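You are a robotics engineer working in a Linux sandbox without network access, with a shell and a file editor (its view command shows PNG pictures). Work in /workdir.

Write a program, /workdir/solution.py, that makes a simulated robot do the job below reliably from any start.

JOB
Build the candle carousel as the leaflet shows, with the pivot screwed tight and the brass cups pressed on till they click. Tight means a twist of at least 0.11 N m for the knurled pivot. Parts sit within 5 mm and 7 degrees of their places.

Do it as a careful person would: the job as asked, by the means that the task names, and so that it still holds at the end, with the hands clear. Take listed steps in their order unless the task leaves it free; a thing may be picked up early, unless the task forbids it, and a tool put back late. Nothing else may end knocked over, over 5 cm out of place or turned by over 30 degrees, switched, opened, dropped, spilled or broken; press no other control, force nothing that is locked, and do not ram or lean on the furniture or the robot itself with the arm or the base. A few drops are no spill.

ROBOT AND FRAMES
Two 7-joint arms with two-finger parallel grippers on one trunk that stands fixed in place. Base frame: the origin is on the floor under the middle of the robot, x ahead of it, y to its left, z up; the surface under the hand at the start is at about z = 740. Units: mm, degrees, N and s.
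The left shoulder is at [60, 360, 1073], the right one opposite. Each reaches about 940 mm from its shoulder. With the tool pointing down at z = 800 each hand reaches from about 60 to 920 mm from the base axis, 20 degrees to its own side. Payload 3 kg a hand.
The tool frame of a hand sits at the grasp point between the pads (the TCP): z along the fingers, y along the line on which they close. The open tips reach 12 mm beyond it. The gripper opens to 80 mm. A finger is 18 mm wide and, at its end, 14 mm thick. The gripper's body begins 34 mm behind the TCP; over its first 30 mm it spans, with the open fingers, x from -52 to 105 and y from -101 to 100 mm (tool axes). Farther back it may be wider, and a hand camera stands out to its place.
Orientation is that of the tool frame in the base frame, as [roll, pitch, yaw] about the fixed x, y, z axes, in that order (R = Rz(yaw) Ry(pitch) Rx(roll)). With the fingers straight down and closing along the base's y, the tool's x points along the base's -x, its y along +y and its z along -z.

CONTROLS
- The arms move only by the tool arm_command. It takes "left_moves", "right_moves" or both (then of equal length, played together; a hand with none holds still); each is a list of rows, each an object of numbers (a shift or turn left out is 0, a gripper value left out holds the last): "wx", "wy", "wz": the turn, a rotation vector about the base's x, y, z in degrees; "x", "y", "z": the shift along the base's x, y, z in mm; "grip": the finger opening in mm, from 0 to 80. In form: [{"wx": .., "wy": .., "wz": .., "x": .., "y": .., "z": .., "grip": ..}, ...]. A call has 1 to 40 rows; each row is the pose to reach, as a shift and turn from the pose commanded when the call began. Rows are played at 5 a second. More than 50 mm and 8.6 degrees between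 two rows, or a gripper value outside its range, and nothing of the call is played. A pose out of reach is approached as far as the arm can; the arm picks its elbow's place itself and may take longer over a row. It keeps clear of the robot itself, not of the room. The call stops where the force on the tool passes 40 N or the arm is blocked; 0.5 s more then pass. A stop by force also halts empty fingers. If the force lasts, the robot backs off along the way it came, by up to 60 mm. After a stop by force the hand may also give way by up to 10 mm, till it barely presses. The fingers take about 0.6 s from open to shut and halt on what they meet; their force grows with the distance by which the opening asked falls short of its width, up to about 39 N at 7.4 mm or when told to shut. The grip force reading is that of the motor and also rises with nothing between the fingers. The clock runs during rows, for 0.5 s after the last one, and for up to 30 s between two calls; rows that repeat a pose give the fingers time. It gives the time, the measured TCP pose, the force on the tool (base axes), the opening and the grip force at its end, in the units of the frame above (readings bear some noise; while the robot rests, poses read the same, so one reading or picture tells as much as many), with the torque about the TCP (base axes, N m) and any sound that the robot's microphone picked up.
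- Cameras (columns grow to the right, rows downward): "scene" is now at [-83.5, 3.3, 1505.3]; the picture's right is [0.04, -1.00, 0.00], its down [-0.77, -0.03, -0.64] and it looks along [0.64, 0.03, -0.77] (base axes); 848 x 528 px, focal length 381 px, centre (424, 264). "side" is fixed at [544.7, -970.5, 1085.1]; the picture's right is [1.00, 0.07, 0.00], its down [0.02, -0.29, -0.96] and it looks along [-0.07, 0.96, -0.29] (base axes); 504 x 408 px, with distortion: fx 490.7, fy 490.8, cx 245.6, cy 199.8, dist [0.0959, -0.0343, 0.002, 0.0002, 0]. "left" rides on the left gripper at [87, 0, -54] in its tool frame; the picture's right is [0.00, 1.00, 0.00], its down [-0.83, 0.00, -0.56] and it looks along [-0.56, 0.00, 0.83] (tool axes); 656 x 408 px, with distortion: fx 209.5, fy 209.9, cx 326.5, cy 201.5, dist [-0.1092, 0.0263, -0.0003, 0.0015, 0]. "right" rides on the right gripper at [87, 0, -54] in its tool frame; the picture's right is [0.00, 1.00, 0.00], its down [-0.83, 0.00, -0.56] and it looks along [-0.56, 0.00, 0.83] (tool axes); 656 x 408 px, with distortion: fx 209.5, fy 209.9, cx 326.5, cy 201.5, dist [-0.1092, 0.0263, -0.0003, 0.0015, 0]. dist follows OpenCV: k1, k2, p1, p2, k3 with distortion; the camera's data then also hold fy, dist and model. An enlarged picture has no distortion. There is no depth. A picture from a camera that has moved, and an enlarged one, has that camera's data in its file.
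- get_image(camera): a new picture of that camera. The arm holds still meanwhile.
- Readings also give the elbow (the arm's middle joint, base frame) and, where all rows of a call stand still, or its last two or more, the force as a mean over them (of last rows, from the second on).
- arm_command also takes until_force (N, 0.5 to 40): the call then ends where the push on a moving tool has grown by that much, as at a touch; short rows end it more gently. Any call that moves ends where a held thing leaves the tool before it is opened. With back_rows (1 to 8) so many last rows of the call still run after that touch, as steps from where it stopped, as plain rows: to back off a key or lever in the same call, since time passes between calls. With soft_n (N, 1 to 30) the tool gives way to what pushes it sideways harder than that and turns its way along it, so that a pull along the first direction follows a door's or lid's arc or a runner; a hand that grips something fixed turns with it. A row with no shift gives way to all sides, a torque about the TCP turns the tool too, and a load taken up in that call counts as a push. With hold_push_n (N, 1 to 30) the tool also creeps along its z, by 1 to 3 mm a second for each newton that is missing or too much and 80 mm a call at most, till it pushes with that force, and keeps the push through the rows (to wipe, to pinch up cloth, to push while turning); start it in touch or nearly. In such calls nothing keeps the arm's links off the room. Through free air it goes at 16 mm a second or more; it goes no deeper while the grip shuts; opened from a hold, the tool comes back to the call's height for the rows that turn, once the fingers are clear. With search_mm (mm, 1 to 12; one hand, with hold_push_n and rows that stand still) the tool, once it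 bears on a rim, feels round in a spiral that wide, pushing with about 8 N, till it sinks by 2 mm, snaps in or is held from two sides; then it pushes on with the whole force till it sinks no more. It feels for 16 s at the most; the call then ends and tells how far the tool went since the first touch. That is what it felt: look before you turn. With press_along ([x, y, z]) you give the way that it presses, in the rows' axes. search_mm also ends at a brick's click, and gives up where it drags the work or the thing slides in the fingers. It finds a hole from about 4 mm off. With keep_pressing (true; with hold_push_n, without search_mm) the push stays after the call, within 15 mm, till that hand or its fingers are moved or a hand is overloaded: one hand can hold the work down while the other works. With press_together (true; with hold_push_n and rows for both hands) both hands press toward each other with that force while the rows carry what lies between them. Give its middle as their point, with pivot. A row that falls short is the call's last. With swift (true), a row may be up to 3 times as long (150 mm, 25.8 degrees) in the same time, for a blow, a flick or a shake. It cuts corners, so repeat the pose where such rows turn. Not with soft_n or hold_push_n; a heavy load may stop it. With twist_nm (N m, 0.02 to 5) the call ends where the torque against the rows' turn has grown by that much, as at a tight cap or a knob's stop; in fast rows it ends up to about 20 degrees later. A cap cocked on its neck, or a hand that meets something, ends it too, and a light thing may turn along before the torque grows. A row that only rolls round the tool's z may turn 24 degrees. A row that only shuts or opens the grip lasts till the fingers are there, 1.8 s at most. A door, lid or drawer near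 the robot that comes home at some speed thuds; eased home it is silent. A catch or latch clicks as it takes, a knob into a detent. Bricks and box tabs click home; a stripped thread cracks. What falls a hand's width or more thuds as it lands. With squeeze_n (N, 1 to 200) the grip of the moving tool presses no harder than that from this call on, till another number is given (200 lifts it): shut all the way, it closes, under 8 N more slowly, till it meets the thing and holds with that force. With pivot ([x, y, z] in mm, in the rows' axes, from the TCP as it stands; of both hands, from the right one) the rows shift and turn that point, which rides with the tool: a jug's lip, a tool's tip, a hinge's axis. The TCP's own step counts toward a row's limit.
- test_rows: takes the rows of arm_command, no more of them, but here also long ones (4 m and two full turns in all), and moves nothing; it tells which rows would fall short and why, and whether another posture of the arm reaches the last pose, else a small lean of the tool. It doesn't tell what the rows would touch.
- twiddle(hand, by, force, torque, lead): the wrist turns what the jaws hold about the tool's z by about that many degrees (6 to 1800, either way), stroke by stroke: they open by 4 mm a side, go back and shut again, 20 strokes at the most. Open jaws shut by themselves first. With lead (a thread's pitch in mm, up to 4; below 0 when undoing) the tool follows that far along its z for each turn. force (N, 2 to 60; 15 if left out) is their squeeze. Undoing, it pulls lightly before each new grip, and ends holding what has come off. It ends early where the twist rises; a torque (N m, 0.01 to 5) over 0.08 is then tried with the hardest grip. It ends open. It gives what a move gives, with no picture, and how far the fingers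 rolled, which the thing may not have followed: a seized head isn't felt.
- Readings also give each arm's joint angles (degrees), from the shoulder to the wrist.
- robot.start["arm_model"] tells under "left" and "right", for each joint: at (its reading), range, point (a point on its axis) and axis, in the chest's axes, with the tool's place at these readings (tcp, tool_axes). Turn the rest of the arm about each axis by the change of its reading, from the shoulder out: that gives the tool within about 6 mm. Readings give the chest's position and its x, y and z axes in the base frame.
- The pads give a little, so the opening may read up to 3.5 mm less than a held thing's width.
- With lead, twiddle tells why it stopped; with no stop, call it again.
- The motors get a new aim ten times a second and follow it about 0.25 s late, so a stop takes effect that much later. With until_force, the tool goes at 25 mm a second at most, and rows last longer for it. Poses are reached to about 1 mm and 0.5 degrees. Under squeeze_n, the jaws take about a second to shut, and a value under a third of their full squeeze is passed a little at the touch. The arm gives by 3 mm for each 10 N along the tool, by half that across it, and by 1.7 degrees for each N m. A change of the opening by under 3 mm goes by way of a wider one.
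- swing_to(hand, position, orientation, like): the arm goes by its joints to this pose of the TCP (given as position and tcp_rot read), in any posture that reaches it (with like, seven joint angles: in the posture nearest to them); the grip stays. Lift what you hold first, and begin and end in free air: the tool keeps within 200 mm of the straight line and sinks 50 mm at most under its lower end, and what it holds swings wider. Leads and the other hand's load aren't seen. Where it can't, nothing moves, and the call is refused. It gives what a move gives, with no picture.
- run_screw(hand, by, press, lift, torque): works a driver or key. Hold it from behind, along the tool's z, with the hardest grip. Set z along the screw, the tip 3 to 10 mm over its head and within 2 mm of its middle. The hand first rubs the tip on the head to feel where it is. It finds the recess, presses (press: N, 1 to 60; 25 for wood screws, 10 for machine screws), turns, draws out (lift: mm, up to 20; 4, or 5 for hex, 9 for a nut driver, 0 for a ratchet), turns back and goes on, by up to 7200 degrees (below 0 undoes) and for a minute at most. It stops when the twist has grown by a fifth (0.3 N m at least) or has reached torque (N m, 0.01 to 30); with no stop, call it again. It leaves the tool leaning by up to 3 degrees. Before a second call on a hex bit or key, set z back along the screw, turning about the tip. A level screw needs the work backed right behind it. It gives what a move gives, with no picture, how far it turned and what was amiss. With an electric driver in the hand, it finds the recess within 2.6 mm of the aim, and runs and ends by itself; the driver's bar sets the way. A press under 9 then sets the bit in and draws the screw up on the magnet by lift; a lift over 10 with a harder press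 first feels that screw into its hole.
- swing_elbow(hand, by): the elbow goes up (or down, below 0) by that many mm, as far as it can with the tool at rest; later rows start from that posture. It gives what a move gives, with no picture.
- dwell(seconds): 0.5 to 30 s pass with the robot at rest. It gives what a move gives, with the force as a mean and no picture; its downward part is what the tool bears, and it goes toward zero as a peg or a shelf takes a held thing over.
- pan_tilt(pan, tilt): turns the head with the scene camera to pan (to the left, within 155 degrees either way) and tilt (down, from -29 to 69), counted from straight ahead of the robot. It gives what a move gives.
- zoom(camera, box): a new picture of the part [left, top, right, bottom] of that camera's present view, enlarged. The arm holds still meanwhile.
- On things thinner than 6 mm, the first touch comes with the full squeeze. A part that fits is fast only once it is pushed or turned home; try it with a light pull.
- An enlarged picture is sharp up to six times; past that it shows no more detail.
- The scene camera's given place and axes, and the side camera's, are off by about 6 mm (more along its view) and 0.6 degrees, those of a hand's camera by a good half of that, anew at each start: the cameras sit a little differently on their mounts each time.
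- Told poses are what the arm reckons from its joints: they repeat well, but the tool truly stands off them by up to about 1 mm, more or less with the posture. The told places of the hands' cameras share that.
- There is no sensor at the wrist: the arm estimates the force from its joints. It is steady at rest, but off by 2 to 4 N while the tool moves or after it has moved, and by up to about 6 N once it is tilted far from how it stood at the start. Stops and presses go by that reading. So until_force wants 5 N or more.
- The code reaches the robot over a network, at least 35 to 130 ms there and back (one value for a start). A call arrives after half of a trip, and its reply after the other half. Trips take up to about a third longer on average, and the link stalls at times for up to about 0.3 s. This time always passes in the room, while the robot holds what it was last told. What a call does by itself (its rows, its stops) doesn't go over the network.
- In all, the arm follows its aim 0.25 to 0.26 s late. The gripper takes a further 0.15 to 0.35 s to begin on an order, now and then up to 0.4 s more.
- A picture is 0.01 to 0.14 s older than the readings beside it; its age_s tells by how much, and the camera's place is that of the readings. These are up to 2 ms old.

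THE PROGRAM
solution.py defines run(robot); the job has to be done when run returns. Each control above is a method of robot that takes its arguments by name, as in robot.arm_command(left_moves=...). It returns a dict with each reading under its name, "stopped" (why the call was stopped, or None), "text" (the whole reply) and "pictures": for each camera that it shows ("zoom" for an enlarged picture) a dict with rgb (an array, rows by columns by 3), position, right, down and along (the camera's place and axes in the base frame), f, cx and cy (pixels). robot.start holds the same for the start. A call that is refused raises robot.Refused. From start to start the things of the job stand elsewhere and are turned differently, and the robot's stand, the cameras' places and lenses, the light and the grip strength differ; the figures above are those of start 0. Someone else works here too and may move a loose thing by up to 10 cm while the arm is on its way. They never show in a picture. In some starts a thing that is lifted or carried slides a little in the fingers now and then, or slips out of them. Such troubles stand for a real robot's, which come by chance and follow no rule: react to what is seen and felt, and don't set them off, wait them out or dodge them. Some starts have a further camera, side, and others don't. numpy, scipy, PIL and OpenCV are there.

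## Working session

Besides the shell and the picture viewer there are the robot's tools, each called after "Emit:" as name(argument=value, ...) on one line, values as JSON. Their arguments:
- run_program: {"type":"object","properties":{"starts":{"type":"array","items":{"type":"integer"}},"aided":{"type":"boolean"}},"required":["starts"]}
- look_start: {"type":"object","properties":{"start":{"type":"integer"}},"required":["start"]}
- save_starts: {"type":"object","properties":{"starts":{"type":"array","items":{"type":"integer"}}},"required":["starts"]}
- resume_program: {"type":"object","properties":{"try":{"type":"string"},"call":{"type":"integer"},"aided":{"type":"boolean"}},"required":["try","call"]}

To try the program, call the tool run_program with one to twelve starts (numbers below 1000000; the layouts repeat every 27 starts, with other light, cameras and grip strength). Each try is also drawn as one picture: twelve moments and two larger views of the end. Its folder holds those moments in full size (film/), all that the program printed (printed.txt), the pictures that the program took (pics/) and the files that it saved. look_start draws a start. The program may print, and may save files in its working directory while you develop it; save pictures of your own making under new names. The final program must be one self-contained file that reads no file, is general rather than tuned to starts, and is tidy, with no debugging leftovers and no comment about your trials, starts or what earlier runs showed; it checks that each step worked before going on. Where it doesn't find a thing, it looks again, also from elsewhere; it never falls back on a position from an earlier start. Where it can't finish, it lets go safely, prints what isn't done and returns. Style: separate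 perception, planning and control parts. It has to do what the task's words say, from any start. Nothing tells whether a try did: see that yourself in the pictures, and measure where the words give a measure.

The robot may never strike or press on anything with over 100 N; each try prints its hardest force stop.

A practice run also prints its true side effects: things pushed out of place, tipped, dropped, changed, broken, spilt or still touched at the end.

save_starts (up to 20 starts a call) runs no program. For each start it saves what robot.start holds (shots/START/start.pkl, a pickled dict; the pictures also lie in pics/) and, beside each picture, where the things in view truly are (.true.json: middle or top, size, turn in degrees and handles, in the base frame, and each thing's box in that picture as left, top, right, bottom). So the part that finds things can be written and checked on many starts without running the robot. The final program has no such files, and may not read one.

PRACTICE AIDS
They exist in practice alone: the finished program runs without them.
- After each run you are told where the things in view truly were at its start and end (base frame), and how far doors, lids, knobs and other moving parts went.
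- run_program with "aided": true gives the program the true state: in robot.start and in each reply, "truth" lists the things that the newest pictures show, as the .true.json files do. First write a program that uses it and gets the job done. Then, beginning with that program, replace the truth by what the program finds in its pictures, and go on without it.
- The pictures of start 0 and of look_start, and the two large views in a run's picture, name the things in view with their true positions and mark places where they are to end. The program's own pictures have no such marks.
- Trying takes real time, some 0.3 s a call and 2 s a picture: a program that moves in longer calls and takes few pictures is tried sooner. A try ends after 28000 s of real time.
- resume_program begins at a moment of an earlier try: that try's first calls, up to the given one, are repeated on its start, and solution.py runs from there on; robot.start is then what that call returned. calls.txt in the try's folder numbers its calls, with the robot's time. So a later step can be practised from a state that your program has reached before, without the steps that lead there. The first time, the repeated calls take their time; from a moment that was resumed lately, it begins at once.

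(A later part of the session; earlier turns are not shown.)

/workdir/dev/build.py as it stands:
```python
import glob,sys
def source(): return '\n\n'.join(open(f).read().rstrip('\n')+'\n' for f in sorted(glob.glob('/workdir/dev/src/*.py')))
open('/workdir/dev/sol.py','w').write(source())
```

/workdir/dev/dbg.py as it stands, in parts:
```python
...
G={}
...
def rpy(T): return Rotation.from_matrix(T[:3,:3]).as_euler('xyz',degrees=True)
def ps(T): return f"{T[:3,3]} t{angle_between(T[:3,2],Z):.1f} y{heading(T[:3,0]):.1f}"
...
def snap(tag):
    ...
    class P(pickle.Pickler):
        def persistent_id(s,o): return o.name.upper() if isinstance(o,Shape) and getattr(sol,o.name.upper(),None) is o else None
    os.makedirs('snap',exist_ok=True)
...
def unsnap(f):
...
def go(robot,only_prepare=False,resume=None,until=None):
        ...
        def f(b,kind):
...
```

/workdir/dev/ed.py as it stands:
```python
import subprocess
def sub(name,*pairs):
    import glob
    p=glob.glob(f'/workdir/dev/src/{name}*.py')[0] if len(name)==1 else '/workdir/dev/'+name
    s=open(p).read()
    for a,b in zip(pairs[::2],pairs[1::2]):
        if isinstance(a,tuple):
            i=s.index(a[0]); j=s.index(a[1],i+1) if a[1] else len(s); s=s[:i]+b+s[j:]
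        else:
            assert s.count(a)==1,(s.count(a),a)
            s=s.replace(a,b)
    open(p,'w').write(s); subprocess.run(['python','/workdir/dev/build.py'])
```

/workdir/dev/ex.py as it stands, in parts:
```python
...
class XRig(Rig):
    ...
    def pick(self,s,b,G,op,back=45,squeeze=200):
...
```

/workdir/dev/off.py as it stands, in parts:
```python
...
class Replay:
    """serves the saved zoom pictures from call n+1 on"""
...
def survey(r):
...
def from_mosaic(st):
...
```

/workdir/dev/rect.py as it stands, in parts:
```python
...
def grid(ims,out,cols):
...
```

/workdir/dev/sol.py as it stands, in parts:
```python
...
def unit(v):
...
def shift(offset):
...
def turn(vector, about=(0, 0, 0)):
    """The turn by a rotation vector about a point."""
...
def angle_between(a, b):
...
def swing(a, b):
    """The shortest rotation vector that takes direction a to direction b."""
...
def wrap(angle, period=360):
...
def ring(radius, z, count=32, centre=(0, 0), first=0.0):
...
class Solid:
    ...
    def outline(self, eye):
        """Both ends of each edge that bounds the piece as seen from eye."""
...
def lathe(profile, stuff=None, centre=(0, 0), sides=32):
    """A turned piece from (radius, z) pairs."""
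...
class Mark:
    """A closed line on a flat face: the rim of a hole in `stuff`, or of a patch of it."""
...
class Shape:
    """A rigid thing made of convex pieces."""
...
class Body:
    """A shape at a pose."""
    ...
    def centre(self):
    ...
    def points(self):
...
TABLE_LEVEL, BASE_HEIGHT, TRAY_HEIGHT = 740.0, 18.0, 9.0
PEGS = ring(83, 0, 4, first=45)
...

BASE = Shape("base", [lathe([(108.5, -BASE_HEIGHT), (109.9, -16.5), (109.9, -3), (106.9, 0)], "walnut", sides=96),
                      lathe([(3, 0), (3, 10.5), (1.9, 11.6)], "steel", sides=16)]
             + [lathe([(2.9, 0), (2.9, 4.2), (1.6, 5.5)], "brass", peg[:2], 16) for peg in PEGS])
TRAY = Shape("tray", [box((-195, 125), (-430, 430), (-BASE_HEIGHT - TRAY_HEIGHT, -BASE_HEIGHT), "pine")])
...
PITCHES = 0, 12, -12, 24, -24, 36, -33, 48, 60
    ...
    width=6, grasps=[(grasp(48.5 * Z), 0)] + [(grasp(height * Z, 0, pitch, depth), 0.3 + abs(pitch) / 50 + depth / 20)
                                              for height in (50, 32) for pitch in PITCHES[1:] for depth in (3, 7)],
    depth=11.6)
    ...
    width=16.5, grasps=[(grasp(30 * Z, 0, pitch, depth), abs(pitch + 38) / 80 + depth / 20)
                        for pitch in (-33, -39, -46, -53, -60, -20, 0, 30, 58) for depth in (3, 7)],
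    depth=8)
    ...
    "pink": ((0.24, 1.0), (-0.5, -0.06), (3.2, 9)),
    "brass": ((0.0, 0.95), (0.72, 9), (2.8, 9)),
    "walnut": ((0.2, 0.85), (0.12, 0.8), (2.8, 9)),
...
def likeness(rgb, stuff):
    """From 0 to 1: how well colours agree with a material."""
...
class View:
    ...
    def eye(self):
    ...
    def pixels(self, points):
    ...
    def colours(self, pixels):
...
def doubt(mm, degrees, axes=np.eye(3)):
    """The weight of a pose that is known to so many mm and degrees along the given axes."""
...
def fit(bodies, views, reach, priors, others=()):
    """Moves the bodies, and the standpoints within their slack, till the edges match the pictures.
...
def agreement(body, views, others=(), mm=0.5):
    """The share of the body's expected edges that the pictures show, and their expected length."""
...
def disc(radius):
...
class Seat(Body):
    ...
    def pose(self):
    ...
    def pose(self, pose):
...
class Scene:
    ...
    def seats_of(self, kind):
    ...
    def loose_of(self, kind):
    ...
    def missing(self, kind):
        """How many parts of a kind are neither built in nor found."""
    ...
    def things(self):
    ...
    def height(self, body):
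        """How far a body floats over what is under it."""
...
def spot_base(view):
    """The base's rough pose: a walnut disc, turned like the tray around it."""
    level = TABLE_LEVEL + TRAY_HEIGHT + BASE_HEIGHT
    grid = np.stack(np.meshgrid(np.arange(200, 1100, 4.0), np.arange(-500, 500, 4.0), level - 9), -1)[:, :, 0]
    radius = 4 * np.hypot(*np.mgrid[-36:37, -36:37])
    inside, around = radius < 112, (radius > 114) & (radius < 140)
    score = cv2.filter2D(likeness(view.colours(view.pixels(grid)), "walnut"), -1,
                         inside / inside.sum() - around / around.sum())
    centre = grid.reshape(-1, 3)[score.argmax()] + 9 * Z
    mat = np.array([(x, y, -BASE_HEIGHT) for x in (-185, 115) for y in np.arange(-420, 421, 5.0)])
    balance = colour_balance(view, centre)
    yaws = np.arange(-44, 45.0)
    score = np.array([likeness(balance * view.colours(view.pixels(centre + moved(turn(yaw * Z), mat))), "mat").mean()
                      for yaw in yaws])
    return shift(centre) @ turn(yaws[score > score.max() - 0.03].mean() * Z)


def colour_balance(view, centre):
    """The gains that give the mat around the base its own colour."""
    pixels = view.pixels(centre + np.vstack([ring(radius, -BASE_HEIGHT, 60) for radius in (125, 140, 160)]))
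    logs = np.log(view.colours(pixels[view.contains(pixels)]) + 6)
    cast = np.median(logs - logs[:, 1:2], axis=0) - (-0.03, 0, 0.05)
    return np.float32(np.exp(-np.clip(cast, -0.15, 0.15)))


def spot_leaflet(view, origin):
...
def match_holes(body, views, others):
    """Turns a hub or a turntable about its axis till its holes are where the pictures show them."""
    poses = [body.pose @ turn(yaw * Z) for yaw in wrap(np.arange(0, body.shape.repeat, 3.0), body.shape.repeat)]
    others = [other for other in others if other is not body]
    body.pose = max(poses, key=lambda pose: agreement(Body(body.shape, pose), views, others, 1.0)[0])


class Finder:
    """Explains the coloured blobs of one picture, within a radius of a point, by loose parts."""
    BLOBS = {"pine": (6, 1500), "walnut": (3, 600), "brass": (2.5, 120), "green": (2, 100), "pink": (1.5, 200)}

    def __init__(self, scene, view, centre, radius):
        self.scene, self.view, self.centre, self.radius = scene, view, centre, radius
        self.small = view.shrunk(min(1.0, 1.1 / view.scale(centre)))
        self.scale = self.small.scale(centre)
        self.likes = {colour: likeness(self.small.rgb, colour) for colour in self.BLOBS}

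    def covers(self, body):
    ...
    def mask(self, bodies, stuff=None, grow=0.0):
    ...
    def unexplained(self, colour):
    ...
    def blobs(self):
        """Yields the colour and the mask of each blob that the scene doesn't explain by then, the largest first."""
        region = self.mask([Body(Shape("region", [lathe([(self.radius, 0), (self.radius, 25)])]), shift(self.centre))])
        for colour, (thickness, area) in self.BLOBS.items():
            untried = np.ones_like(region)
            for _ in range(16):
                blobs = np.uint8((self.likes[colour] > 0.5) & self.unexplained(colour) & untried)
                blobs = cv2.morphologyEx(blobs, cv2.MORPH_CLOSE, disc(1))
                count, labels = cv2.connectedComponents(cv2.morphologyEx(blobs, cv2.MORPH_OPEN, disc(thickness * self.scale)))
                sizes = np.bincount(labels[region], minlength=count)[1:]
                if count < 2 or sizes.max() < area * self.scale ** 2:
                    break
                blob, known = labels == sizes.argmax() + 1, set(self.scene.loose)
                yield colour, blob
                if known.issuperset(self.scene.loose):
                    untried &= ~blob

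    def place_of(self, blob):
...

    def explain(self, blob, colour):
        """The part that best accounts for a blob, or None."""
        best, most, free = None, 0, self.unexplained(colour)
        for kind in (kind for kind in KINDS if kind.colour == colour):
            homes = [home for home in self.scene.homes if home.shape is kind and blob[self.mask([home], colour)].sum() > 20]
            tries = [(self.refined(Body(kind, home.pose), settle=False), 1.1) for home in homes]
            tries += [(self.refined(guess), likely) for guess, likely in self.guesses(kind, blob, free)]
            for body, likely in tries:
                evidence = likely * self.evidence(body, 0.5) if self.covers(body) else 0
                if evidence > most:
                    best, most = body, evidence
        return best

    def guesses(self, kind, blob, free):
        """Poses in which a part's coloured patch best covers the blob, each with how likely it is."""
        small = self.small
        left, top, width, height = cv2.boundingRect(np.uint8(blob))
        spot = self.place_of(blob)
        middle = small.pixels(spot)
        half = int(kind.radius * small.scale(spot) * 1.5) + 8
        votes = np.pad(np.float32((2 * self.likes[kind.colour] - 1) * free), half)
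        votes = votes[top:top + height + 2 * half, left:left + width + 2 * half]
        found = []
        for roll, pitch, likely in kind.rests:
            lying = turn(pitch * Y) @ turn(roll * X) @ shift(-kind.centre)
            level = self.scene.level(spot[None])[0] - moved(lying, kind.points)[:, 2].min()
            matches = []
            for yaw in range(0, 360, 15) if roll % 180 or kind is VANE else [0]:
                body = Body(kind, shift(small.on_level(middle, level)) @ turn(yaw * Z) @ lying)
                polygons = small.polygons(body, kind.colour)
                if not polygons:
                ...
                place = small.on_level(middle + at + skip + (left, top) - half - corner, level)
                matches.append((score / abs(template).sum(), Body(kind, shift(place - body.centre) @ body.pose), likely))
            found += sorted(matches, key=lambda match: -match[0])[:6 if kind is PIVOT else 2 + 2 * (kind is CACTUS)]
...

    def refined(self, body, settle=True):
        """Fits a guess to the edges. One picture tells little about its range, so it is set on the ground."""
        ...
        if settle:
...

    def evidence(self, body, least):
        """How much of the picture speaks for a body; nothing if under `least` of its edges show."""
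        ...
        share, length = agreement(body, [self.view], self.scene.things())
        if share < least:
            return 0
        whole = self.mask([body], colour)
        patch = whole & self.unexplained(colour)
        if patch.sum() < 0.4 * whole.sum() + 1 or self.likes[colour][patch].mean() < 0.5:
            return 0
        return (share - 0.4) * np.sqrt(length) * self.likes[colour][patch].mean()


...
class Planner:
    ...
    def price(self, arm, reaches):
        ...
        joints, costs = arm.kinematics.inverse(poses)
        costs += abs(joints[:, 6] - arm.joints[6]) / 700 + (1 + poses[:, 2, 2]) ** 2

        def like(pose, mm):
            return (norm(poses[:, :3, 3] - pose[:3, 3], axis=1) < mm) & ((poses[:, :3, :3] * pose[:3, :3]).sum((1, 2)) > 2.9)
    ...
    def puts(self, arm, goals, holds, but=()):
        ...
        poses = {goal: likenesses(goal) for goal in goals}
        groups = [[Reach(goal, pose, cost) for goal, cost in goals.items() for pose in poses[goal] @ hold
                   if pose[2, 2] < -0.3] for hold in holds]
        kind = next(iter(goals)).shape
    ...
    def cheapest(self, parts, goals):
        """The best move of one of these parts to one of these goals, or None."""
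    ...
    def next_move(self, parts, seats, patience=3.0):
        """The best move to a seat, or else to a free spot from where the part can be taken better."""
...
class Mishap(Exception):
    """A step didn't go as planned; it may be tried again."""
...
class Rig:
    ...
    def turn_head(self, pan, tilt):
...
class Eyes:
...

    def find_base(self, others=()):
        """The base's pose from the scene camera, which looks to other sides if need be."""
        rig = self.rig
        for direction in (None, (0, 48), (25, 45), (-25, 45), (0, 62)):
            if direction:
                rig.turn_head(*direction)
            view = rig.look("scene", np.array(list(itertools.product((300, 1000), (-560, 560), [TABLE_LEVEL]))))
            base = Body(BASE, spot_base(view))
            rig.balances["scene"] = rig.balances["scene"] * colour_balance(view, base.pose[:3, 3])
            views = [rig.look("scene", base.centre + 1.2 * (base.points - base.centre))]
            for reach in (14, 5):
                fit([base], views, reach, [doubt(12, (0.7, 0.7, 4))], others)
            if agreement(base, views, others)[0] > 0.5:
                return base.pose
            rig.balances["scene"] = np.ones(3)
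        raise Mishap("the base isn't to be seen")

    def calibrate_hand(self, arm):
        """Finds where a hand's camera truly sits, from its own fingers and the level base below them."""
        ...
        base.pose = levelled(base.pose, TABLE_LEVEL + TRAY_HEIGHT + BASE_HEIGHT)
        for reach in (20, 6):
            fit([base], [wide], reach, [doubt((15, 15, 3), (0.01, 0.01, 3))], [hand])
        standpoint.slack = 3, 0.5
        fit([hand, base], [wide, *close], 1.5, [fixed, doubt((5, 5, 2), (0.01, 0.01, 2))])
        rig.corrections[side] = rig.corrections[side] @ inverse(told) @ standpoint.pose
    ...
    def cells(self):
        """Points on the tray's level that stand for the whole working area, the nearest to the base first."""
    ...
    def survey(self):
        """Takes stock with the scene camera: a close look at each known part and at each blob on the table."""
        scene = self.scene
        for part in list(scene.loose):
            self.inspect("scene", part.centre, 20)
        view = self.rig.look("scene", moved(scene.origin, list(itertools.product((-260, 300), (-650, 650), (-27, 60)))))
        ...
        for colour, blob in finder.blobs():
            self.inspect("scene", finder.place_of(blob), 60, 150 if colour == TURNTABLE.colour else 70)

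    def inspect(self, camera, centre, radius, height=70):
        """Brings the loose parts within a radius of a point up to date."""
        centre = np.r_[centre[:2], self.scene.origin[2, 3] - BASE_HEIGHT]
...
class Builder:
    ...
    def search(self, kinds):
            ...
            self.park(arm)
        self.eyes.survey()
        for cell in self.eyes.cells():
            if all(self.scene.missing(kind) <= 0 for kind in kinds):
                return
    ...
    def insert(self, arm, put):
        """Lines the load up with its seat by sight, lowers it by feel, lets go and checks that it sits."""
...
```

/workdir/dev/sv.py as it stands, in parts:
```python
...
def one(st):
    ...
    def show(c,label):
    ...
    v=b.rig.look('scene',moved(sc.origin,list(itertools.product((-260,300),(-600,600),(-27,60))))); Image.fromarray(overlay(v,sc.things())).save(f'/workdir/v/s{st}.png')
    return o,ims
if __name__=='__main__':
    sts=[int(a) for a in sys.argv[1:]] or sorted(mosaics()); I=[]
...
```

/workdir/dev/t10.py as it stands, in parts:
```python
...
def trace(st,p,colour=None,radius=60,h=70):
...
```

```bash
cd /workdir/dev; python - <<'E'
from ed import sub
sub('c','"brass": ((0.0, 0.95), (0.72, 9), (2.8, 9))','"brass": ((0.0, 0.95), (0.58, 9), (2.8, 9))')
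sub('d',("    mat = np.array([(x, y, -BASE_HEIGHT)","def colour_balance"),'''    return shift(centre)


def best_turn(body, yaws, views, others=(), mm=1.0):
    """The body's pose, turned about its axis by the one of these angles at which most of its edges show."""
    others = [other for other in others if other is not body]
    shares = [agreement(Body(body.shape, body.pose @ turn(yaw * Z)), views, others, mm)[0] for yaw in yaws]
    return body.pose @ turn(yaws[np.convolve(np.pad(shares, 1, "wrap"), (1, 2, 1), "valid").argmax()] * Z)


''','''    """The base's rough pose: a walnut disc, turned like the tray around it."""''','''    """The base's rough place: that of the large walnut disc."""''',
'''    centre = grid.reshape(-1, 3)[score.argmax()] + 9 * Z
    return shift(centre)''','''    return shift(grid.reshape(-1, 3)[score.argmax()] + 9 * Z)''',
("    poses = [body.pose @ turn(yaw * Z) for yaw in wrap(","class Finder"),'''    body.pose = best_turn(body, np.arange(0, body.shape.repeat, 3) - body.shape.repeat / 2, views, others)


''',
'''BLOBS = {"pine": (6, 1500), "walnut": (3, 600), "brass": (2.5, 120), "green": (2, 100), "pink": (1.5, 200)}''',
'''BLOBS = {  # the gaps that are closed and the strips that are dropped (half their width), and the least area
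        "pine": (1, 6, 1500), "walnut": (4, 6, 500), "brass": (2, 3.5, 120), "green": (1, 2, 80), "pink": (1, 1.2, 70)}''',
"for colour, (thickness, area) in","for colour, (gaps, strips, area) in","cv2.MORPH_CLOSE, disc(1))","cv2.MORPH_CLOSE, disc(gaps * self.scale))","disc(thickness * self.scale)","disc(strips * self.scale)",
("                matches.append((score / abs(template)","    def refined"),'''                body.pose = shift(place - body.centre) @ body.pose
                matches.append((score / abs(template).sum(), body))
            top = max([0.35] + [score for score, _ in matches])
            matches = [(score + agreement(body, [small], others, 1.5)[0], body, likely)
                       for score, body in matches if score > top - 0.2]
            found += sorted(matches, key=lambda match: -match[0])[:3]
        found.sort(key=lambda match: -match[0])
        return [(body, likely) for rank, (_, body, likely) in enumerate(found) if rank < 7 or likely == 1]

''',"        found = []\n        for roll","        found, others = [], self.scene.things()\n        for roll",
'''"""Poses in which a part's coloured patch best covers the blob, each with how likely it is."""''','''"""Poses in which a part's coloured patch covers the blob and its edges about match, with their likelihood."""''')
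sub('b','''BASE = Shape("base", [lathe([(108.5, -BASE_HEIGHT), (109.9, -16.5), (109.9, -3), (106.9, 0)], "walnut", sides=96),
                      lathe([(3, 0), (3, 10.5), (1.9, 11.6)], "steel", sides=16)]
             + [lathe([(2.9, 0), (2.9, 4.2), (1.6, 5.5)], "brass", peg[:2], 16) for peg in PEGS])''','''CUP_PEGS = Shape("cup_pegs", [lathe([(2.9, 0), (2.9, 4.2), (1.6, 5.5)], "brass", peg[:2], 16) for peg in PEGS])
BASE = Shape("base", [lathe([(108.5, -BASE_HEIGHT), (109.9, -16.5), (109.9, -3), (106.9, 0)], "walnut", sides=96),
                      lathe([(3, 0), (3, 10.5), (1.9, 11.6)], "steel", sides=16), *CUP_PEGS.solids])''')
sub('h',("    def find_base","    def calibrate_hand"),'''    def find_base(self, others=()):
        """The base's pose from the scene camera, which looks to other sides if need be."""
        rig = self.rig
        for direction in (None, (0, 48), (25, 45), (-25, 45), (0, 62)):
            if direction:
                rig.turn_head(*direction)
            view = rig.look("scene", np.array(list(itertools.product((300, 1000), (-560, 560), [TABLE_LEVEL]))))
            base = Body(BASE, spot_base(view))
            rig.balances["scene"] = rig.balances["scene"] * colour_balance(view, base.pose[:3, 3])
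            views = [rig.look("scene", base.centre + 1.2 * (base.points - base.centre))]
            for reach in (14, 5):
                fit([base], views, reach, [doubt(12, (0.7, 0.7, 0.01))], others)
            if agreement(base, views, others)[0] > 0.5:
                return best_turn(Body(CUP_PEGS, base.pose), np.arange(-45, 45, 0.75), views)
            rig.balances["scene"] = np.ones(3)
        raise Mishap("the base isn't to be seen")

''',"""        for reach in (20, 6):
            fit([base], [wide], reach, [doubt((15, 15, 3), (0.01, 0.01, 3))], [hand])
""","""        for reach in (20, 6):
            fit([base], [wide], reach, [doubt((15, 15, 3), 0.01)], [hand])
        base.pose = best_turn(Body(CUP_PEGS, shift(base.pose[:3, 3])), np.arange(-45, 45, 0.75), [wide], [hand])
""")
sub('dbg.py',"getattr(sol,o.name.upper(),None) is o else None","getattr(sol,o.name.upper(),None) is o else None ")
E
cat > t11.py <<'E'
from off import *
for d in sorted(glob.glob('/workdir/runs/01[67]_*')):
    b=unsnap(glob.glob(d+'/snap/*end*')[0]); rig=b.rig; rig.robot=Replay(d,4); rig.corrections['scene']=np.eye(4); rig.balances['scene']=np.ones(3)
    look=rig.look; V=[]; rig.look=lambda *a:(V.append(look(*a)),V[-1])[1]
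    T=b.eyes.find_base(); s=np.array([agreement(Body(CUP_PEGS,T@turn(y*Z)),V[1:],(),1)[0] for y in np.arange(0,85,.75)])
    print(d[-7:],ps(T),'%.2f %.2f'%(s[0],s[7:].max()))
E
python t11.py; python sv.py 2 3 5 7 11 18 20 23 27
```

```text
_start5 [651.8  44.9 767.3] t0.3 y0.0 0.85 0.47
start11 [575.9 -56.2 771.4] t0.1 y0.0 0.89 0.44
start15 [ 773.6 -119.8  757.8] t0.3 y-0.7 0.81 0.54
start18 [644.3 -12.7 763.9] t0.3 y0.0 0.80 0.52
start19 [623.4  53.2 752.3] t0.8 y0.8 0.91 0.43
_start2 [688.8 -15.5 768.6] t0.4 y0.0 0.91 0.48
start20 [683.7 -13.1 762.8] t0.4 y0.0 0.90 0.47
start23 [579.9  -7.6 777. ] t0.5 y-0.0 0.85 0.45
start27 [577.6  42.6 775.5] t0.5 y-0.0 0.86 0.42
_start3 [473.3  86.1 769.3] t0.4 y0.0 0.87 0.44
_start7 [639.2  -7.7 757.8] t0.4 y-0.0 0.83 0.44
2: 24s {'cactus': 1}
3: 19s {}
5: 30s {'cup': 1, 'cactus': 1, 'vane': 1} cup10
7: 31s {'cactus': 1} vane[415. 407. 750.] t44 d9 t43
11: 29s {'pivot': 1} cup6
18: 25s {'hub': 1} cup6
20: 32s {'pivot': 1} cup16 cup19
23: 22s {'cactus': 1, 'vane': 1}
27: 21s {} cup16 cup7
```

View /workdir/v/a.png

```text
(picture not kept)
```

```bash
cd /workdir/dev; python - <<'E'
from t10 import *
print('cactus'); trace(2,(615,-480,757),'green')
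print('pivot'); trace(11,(588,410,757),'brass')
print('hub'); trace(18,(425,-20,757),'walnut')
print('vane'); trace(23,(376,380,757),'pink')
E
```

```text
cactus
   cactus [ 596.2 -476.6  765.3] t26 h0.8 0.34 109 ev 0.0
pivot
   pivot [596.  397.3 779.9] t14 h-0.9 0.39 188 ev 0.0
hub
vane
   tealight [369.  398.4 756.9] t18 h-1.8 0.28 252 ev 0.0
   vane [372.8 375.2 751.5] t55 h-0.0 0.46 286 ev 0.0
   vane [381.4 385.  750.9] t39 h-2.8 0.20 257 ev 0.0
```

```bash
cd /workdir/dev; python - <<'E'
from ed import sub
sub('d',"            top = max([0.35] + [score for score, _ in matches])\n","            least = max([0.35] + [score for score, _ in matches]) - 0.2\n","if score > top - 0.2]","if score > least]")
E
python - <<'E'
from t10 import *
b=trace(18,(425,-20,757),'walnut')
v=b.rig.look('scene',np.array([425,-20,760])+ring(40,0)); c=v.pixels(np.array([425,-20,760.])+ring(11,0,12))
L=np.log(v.colours(c)+6); print((100*np.c_[L[:,0]-L[:,1],L[:,1]-L[:,2],L.max(1)].T).astype(int))
E
python sv.py 2 5 7 11 18 20 23
```

```text
[[ 18  20  19  18  19  19  20  19  20  18  19  20]
 [ 13  12  14  14  12  13  15  14  16  13  15  12]
 [502 507 508 506 505 506 514 507 513 503 509 506]]
2: 33s {}
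5: 35s {'cup': 1} cup171
7: 33s {} vane[415. 407. 750.] t44 d9 t43
11: 36s {} cup31
18: 36s {'hub': 1} cup22 cactus[ 736. -332.  761.] t79 d21 t12
20: 36s {'pivot': 1} cup16 cup37
23: 29s {}
```

```bash
cd /workdir/dev; python - <<'E'
from ed import sub
sub('c','"walnut": ((0.2, 0.85), (0.12, 0.8), (2.8, 9))','"walnut": ((0.13, 0.85), (0.06, 0.8), (2.8, 9))',
'''    "walnut":''','''    "glare": ((-0.03, 0.3), (0.2, 9), (5.42, 9)),
    "walnut":''',
"""    inside = np.min([np.minimum(v - low, high - v) for v, (low, high) in zip(values, COLOURS[stuff])], axis=0)
    return np.clip(0.5 + inside / 0.08, 0, 1)
""","""    inside = np.min([np.minimum(v - low, high - v) for v, (low, high) in zip(values, COLOURS[stuff])], axis=0)
    return np.clip(0.5 + inside / 0.08, likeness(rgb, "glare") if stuff == "brass" else 0, 1)
""")
E
python - <<'E'
from t10 import *
b=trace(18,(730,-330,757),'green')
print(); b=trace(20,(840,240,757),'brass')
E
python sv.py 5 18
```

```text
   cactus [ 719.7 -325.4  775.4] t12 h0.2 0.95 118 ev 4.8
   cactus [ 719.6 -325.4  775.4] t12 h0.2 0.93 119 ev 4.7
   cactus [ 719.5 -325.4  775.4] t12 h0.2 0.95 117 ev 4.8
   cactus [ 753.5 -343.6  760.2] t95 h0.7 0.52 122 ev 1.2
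   cactus [ 735.7 -332.1  761.2] t79 h1.2 0.78 132 ev 3.7
   cactus [ 723.2 -326.7  768.4] t47 h-0.2 0.54 131 ev 1.2
   cactus [ 723.8 -327.   768. ] t49 h-0.0 0.52 137 ev 1.1
   cactus [ 719.7 -325.5  775.3] t12 h0.1 0.95 120 ev 4.9

   cup [822.  229.4 764.2] t83 h-5.1 0.44 150 ev 0.0
   cup [832.1 232.3 754. ] t29 h0.2 0.43 149 ev 0.0
   cup [832.8 233.9 754.5] t37 h-0.0 0.42 150 ev 0.0
   cup [831.9 232.3 754. ] t29 h0.1 0.39 151 ev 0.0
   cup [838.5 238.7 760.9] t72 h0.2 0.39 220 ev 0.0
   cup [824.3 231.7 763.1] t89 h-1.2 0.31 129 ev 0.0
   pivot [845.  237.1 780.6] t16 h-0.3 0.53 200 ev 1.1
   pivot [845.5 234.5 780.6] t16 h-0.3 0.54 200 ev 1.3
   pivot [844.5 239.1 780.7] t17 h-0.2 0.54 199 ev 1.3
   pivot [858.5 242.5 769.1] t61 h-0.3 0.58 198 ev 1.7
   pivot [860.2 234.8 768.5] t63 h-0.2 0.40 194 ev 0.0
   pivot [853.3 236.4 738.2] t127 h-25.9 0.43 86 ev 0.0
   pivot [857.6 248.2 768.2] t64 h-0.0 0.36 195 ev 0.0
   pivot [845.  237.7 780.6] t16 h-0.4 0.54 200 ev 1.3
5: 35s {} cup171 cup66
18: 35s {} cup9 cactus[ 736. -332.  761.] t79 d21 t12
```

```bash
cd /workdir/dev; python - <<'E'
from ed import sub
sub('d',("    def explain","    def guesses"),'''    def explain(self, blob, colour):
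        """The part that best accounts for a blob, or None."""
        free, tries = self.unexplained(colour), {}
        for kind in (kind for kind in KINDS if kind.colour == colour):
            for home in self.scene.homes:
                if home.shape is kind and blob[self.mask([home], colour)].sum() > 20:
                    body = self.refined(Body(kind, home.pose), settle=False)
                    tries[body] = 1.1 * self.evidence(body, 0.5)
            tries.update({body: self.evidence(body, 0.5) for body in map(self.refined, self.guesses(kind, blob, free))})
        best = max(tries, key=tries.get, default=None)
        if best and best.shape is not VANE:
            tries.update({body: self.evidence(body, 0.5) for body in map(self.refined, self.look_alikes(best))})
            best = max(tries, key=tries.get)
        return best if tries.get(best) else None

    def look_alikes(self, body):
        """Poses of a round part that have nearly the same outline."""
        ray, axis = unit(body.centre - self.view.eye), body.pose[:3, 2]
        mirrored = axis - 2 * (axis @ ray) * ray
        return [Body(body.shape, turn(swing(axis, other), body.centre) @ body.pose)
                for other in (mirrored, -mirrored, -axis, axis + 1.01 * Z)]

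''','''and its edges about match, with their likelihood."""''','''and its edges about match."""''',
"return [(body, likely) for rank,","return [body for rank,",
"        if share < least:\n","        if share < least or not self.covers(body):\n",
"        return (share - 0.4) * np.sqrt(length) * self.likes[colour][patch].mean()","""        lean = angle_between(body.pose[:3, 2], Z)
        likely = min(body.shape.rests, key=lambda rest: abs(np.hypot(*rest[:2]) - lean))[2]
        return likely * (share - 0.4) * np.sqrt(length) * self.likes[colour][patch].mean()""")
E
python sv.py 5 18 7 27
```

```text
5: 48s {} cup171 cup44
18: 44s {} cup18 cactus[ 735. -332.  762.] t79 d20 t12
7: 45s {} vane[415. 407. 750.] t44 d9 t43
27: 40s {} cup114 cup8
```

View /workdir/v/a.png

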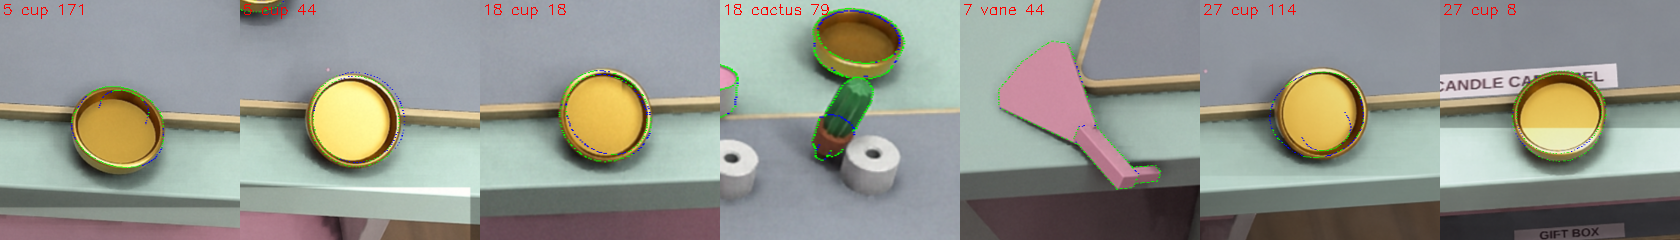

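```bash
cd /workdir/dev; python - <<'E'
from ed import sub
sub('c','"glare": ((-0.03, 0.3), (0.2, 9), (5.42, 9))','"sheen": ((-0.08, 0.16), (0.25, 9), (3.3, 9))','likeness(rgb, "glare")','likeness(rgb, "sheen")',
"[(mark.points, np.roll(mark.points, 1, 0), mark.points.mean(0),","[(*mark.outline(eye), mark.points.mean(0),")
sub('a','''    hole: bool = True

''','''    hole: bool = True
    sunk: float = 0.0   # for the floor of a round hollow: how deep it lies

    def outline(self, eye):
        """Both ends of each piece of the line that the hollow's wall doesn't hide from eye."""
        rays, spokes = eye - self.points, self.points - self.points.mean(0)
        mouth = spokes + self.sunk * (rays / (rays @ self.normal)[:, None] - self.normal)
        seen = norm(mouth, axis=1) < norm(spokes, axis=1) + 0.5
        return self.points[seen], np.roll(self.points, 1, 0)[seen]

''')
sub('b','[Mark(ring(21.2, 17.8, 40), Z, "brass")]','[Mark(ring(21.2, 17.8, 40), Z, "brass"), Mark(ring(20, 11, 40), Z, "brass", hole=False, sunk=7)]')
sub('d',"np.clip(self.scene.height(body), -10, 10)","np.clip(self.scene.height(body), -20, 10)")
E
python - <<'E'
from off import *
# floor ring radius from flat cups
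for st,p in((3,None),(2,None)):
    b=from_mosaic(st); Finder.BLOBS={'brass':Finder.BLOBS['brass']}; b.eyes.survey()
    for c in b.scene.loose_of(CUP):
        v=b.rig.look('scene',c.points); o=[]
        for r in np.arange(18.5,21.6,.5):
            o.append(agreement(Body(Shape('x',[box((0,1),(0,1),(0,1))],[Mark(ring(r,11,40),Z,'brass',False,7)]),c.pose),[v],(),.3)[0])
        print(ps(c.pose),'%.2f'%agreement(c,[v])[0],np.array(o))
E
python sv.py 5 18 20 27
```

```text
[ 310.4 -360.1  740.2] t2.9 y-78.7 0.92 [0.  0.  0.9 0.3 0.  0.3 0.2]
[ 476.  -385.9  740.1] t0.2 y168.2 0.76 [0.  0.  1.  0.7 0.1 0.4 0.4]
[ 430.6 -174.8  748.7] t0.9 y-0.4 0.92 [0.  0.  1.  0.6 0.  0.3 0.3]
[ 504.9 -183.2  748.7] t0.5 y72.1 0.90 [0.  0.  1.  0.7 0.  0.4 0.4]
[ 515.7 -299.4  748.8] t0.2 y170.7 0.83 [0.  0.1 1.  0.8 0.  0.3 0.4]
[ 529.5 -205.4  748.7] t0.3 y-38.1 0.87 [0.  0.  1.  0.8 0.  0.3 0.4]
[ 628.9 -264.1  748.8] t0.1 y-0.5 0.76 [0.  0.2 1.  1.  0.  0.1 0.5]
[ 860.2 -405.9  740. ] t0.5 y-17.8 0.73 [0.  0.7 1.  0.8 0.1 0.  0.2]
5: 45s {} cup21
18: 46s {} cup10 cactus[ 736. -332.  761.] t79 d21 t12
20: 41s {'cup': -1, 'pivot': 1} cup30 cup43 cup159
27: 43s {} cup42
```

View /workdir/v/a.png

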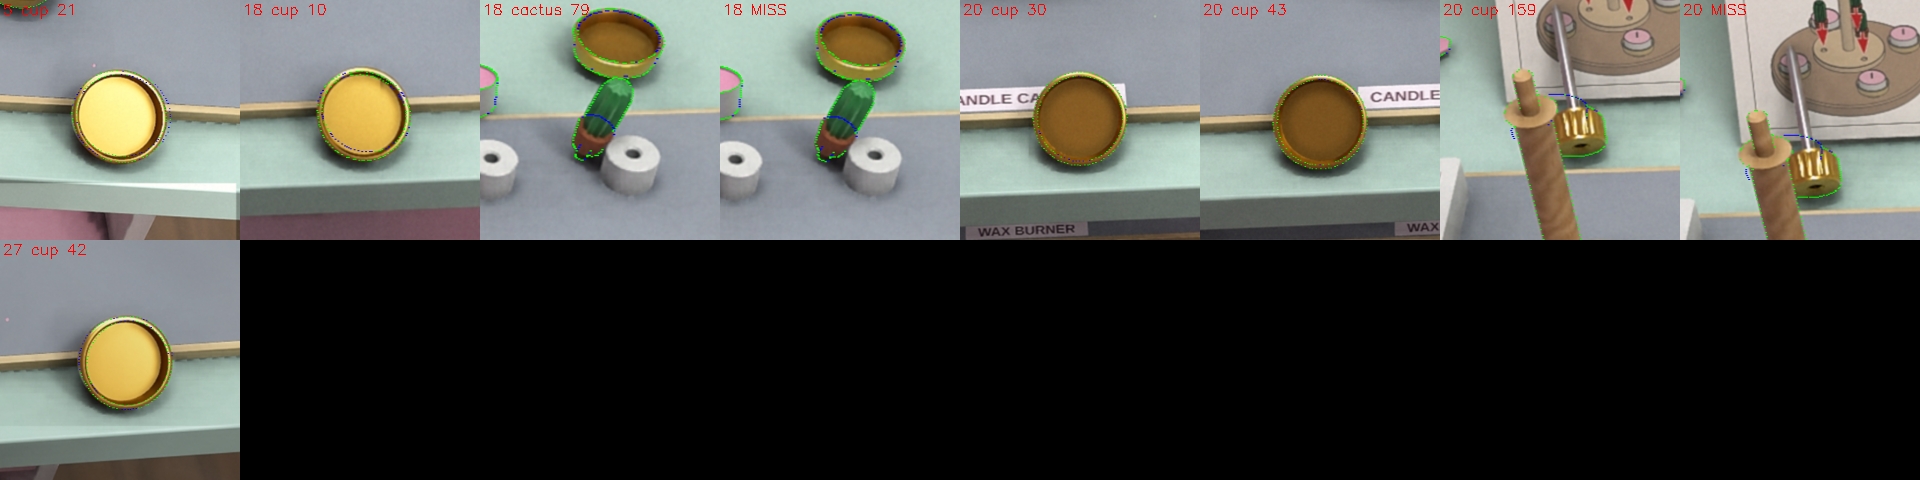

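```bash
cd /workdir/dev; python - <<'E'
from ed import sub
sub('b','Mark(ring(20, 11, 40)','Mark(ring(19.65, 11, 40)')
sub('d',"        if share < least or not self.covers(body):\n","""        lean = angle_between(body.pose[:3, 2], Z)
        likely = min(body.shape.rests, key=lambda rest: abs(np.hypot(*rest[:2]) - lean))[2]
        if share < least + (1 - likely) * (0.85 - least):
            return 0
        XX
""","        XX\n            return 0\n","","""        lean = angle_between(body.pose[:3, 2], Z)
        likely = min(body.shape.rests, key=lambda rest: abs(np.hypot(*rest[:2]) - lean))[2]
        return likely""","        return likely",
"return best if tries.get(best) else None","return best if tries.get(best) and self.covers(best) else None")
sub('h','''at each blob on the table."""''','''at each blob on the table.

        Returns the places of the blobs that are left unexplained.
        """''',"""150 if colour == TURNTABLE.colour else 70)
""","""150 if colour == TURNTABLE.colour else 70)
        wanted = {kind.colour for kind in KINDS if scene.missing(kind) > 0}
        return [finder.place_of(blob) for colour, blob in finder.blobs() if colour in wanted]
""")
sub('i',"""        self.eyes.survey()
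        for cell in self.eyes.cells():
""","""        for cell in (*self.eyes.survey()[:4], *self.eyes.cells()):
""")
sub('sv.py',"    return o,ims\n","    G.update(b=b,n=st); os.chdir('/workdir/dev'); snap('scene')\n    return o,ims\n")
E
python sv.py 2 3 5 7 11 18 20 23 27
cat > pl.py <<'E'
from off import *
from multiprocessing import Pool
def one(st):
    b=unsnap(f'snap/{st}_scene.pkl'); sc,pl=b.scene,b.planner; o=[]; t0=time.time()
    for kind in (CUP,PIVOT,TEALIGHT,TURNTABLE,CACTUS,HUB,VANE):
        for _ in range(12):
            free=[s for s in sc.seats_of(kind) if not s.filled]; parts=sc.loose_of(kind)
            if not free or not parts: break
            spin=''
            if kind is CACTUS:
                tt=sc.seats_of(TURNTABLE)[0]; off=tt.offset; c={}
                for a in(0,120,-120):
                    tt.offset=off@turn(a*Z); m=pl.cheapest(parts,dict.fromkeys(free,0)); c[a]=m.cost+abs(a)/120 if m else np.inf
                a=min(c,key=c.get); tt.offset=off@turn(a*Z); spin=f'@{a}' if a else ''
            r=pl.next_move(parts,free)
            if not r: o.append(f'\n   NONE {kind.name} '+' '.join(f'{p.centre.round()}{rpy(p.pose).round()}' for p in parts)+'\n'); break
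            seat=isinstance(r.put.body,Seat); sc.loose.remove(r.pick.body)
            o.append(f"{kind.name[:2]}{r.arm.side[0].upper()}{r.cost:.0f}{spin}"+('' if seat else f'(aside {r.pick.body.centre.round()}{rpy(r.pick.body.pose).round()})'))
            if seat: r.put.body.filled=True
            else: sc.loose.append(Body(kind,r.put.body.pose))
        for s in sc.seats_of(kind): s.filled=True
    return st,round(time.time()-t0),*o
if __name__=='__main__':
    for o in Pool(2).imap(one,[int(a) for a in sys.argv[1:]] or sorted(int(f[5:].split('_')[0]) for f in glob.glob('snap/*_scene.pkl'))): print(*o)
E
python pl.py
```

```text
2: 48s {}
3: 28s {}
5: 47s {} cup41
7: 43s {} vane[415. 407. 750.] t44 d9 t43
11: 42s {} cup31
18: 46s {} cup13
20: 34s {'cup': -1, 'pivot': 1} cup44 cup36 cup159
23: 41s {}
27: 42s {} cup43 cup6
2 13 cuR1 cuL1 cuR2 cuR2 piL2 teR2 teL2 teR2 teR2 tuL2 caL2 caR2 
   NONE cactus [ 617. -480.  750.][94. 13.  6.]
 huL2 vaL2 vaL3 vaL3 vaL3 vaL3 vaL3
3 22 cuR1 cuL1 cuR2 cuL2 piR2 teL2 teL2 teL2 teR2 tuL2 caR2 caR2 caL3 huR2 vaL2 vaR3 vaL3 vaL3 vaL3 vaL4
5 17 cuR1 cuR2 cuR2 cuL2 piL2 teR2 teR2 teR2 teR2 tuL2 caR2 caL2 
   NONE cactus [ 743. -251.  758.][94. -4. 55.]
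 huL2 vaL2 vaR2 vaL3 vaL4 vaL4 vaL8(aside [441. 436. 755.][-86.  -4.  86.]) vaL5
7 21 cuR2 cuR1 cuL1 cuR1 piR2 teR2 teR2 teR2 teR2 tuL2 caR2 caL2 caR4 huR2 vaL3 vaL3 vaL2 vaL3 vaL5 vaR11(aside [476. 244. 755.][-31.   9. -45.]) vaL5
11 21 cuL1 cuR1 cuL1 cuL2 
   NONE pivot [586. 429. 749.][ 99.   6. 179.]
 teR2 teR2 teR2 teR2 tuR2 caR2 caL2 caR2 huL2 vaL2 vaL3 vaL3 vaL3 vaR3 vaL3
18 15 cuR1 cuR1 cuR1 cuL1 piL2 teR2 teR2 teR2 teR2 tuL2 caR2 caR2 caR3 huL2 vaR2 vaL3 vaL2 vaL3 vaL3 vaL3
20 19 cuR1 cuR1 cuL2 cuR2 teL2 teR2 teR2 teR2 tuL2 caL2 caR2 caR3 huL2 vaL2 vaL3 vaL3 vaL3 vaR3 vaL4
23 22 cuL1 cuR2 cuR1 cuR1 piL2 teR2 teR2 teL2 teR2 tuL2 caL2 caL2 
   NONE cactus [ 604. -490.  750.][94.  4. -3.]
 huR2 vaL3 vaL3 vaL3 vaL3 vaL4 
   NONE vane [373. 372. 752.][-85.  -9.  77.]

27 17 cuR1 cuL2 cuR2 cuL2 piR2 teR2 teR2 teL2 teR2 tuL2 caR2 caL2 caR2@120 huL2 vaL3 vaL3 vaL3 vaL3 vaL3 vaL3
```

```bash
cd /workdir/dev; python - <<'E'
from ed import sub
sub('b',"for height in (50, 32) for pitch in PITCHES[1:] for depth in (3, 7)]","for height in (50, 40, 32) for pitch in (*PITCHES[1:], 72, 78, 84)\n                                              for depth in (3, 8)]",
"(-33, -39, -46, -53, -60, -20, 0, 30, 58)","(-33, -39, -46, -53, -60, -20, 0, 30, 58, 70, 78)")
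sub('f',"for pose in poses[goal] @ hold\n                   if pose[2, 2] < -0.3]","for pose in poses[goal] @ hold\n                   if pose[2, 2] < 0]",
"(1 + poses[:, 2, 2]) ** 2\n","(1 + poses[:, 2, 2]) ** 2\n        costs += ((poses[:, 1, 3] - arm.kinematics.shoulder[1]) / 600) ** 4\n")
E
python pl.py 2 5 11 23; cat > /workdir/solution.py <<'E'
import sys; sys.path.insert(0,'/workdir/dev')
import dbg
def run(robot): dbg.go(robot)
E
```

```text
2 14 cuR2 cuR2 cuR2 cuR2 piL2 teR2 teR2 teL2 teR2 tuL2 caR2 caR3 
   NONE cactus [ 617. -480.  750.][94. 13.  6.]
 huL2 vaL2 vaL3 vaL3 vaL3 vaL3 vaL3
5 19 cuR2 cuR2 cuR2 cuL3 piL2 teR2 teR2 teR2 teR2 tuL2 caR2 caR3 caR5@120 huL2 vaL2 vaL3 vaL4 vaL3 vaL4 vaL8(aside [441. 436. 755.][-86.  -4.  86.]) vaL5
11 18 cuR2 cuR2 cuR2 cuR2 piL9 teR2 teR2 teR2 teR2 tuL2 caR2 caR2 caR2 huL2 vaL3 vaL3 vaL3 vaL3 vaL3 vaR4
23 22 cuR2 cuR2 cuL2 cuR2 piL2 teR2 teR2 teR2 teR2 tuL2 caR2 caR2 caR5 huL2 vaL3 vaL3 vaL3 vaL3 vaL4 
   NONE vane [373. 372. 752.][-85.  -9.  77.]
```

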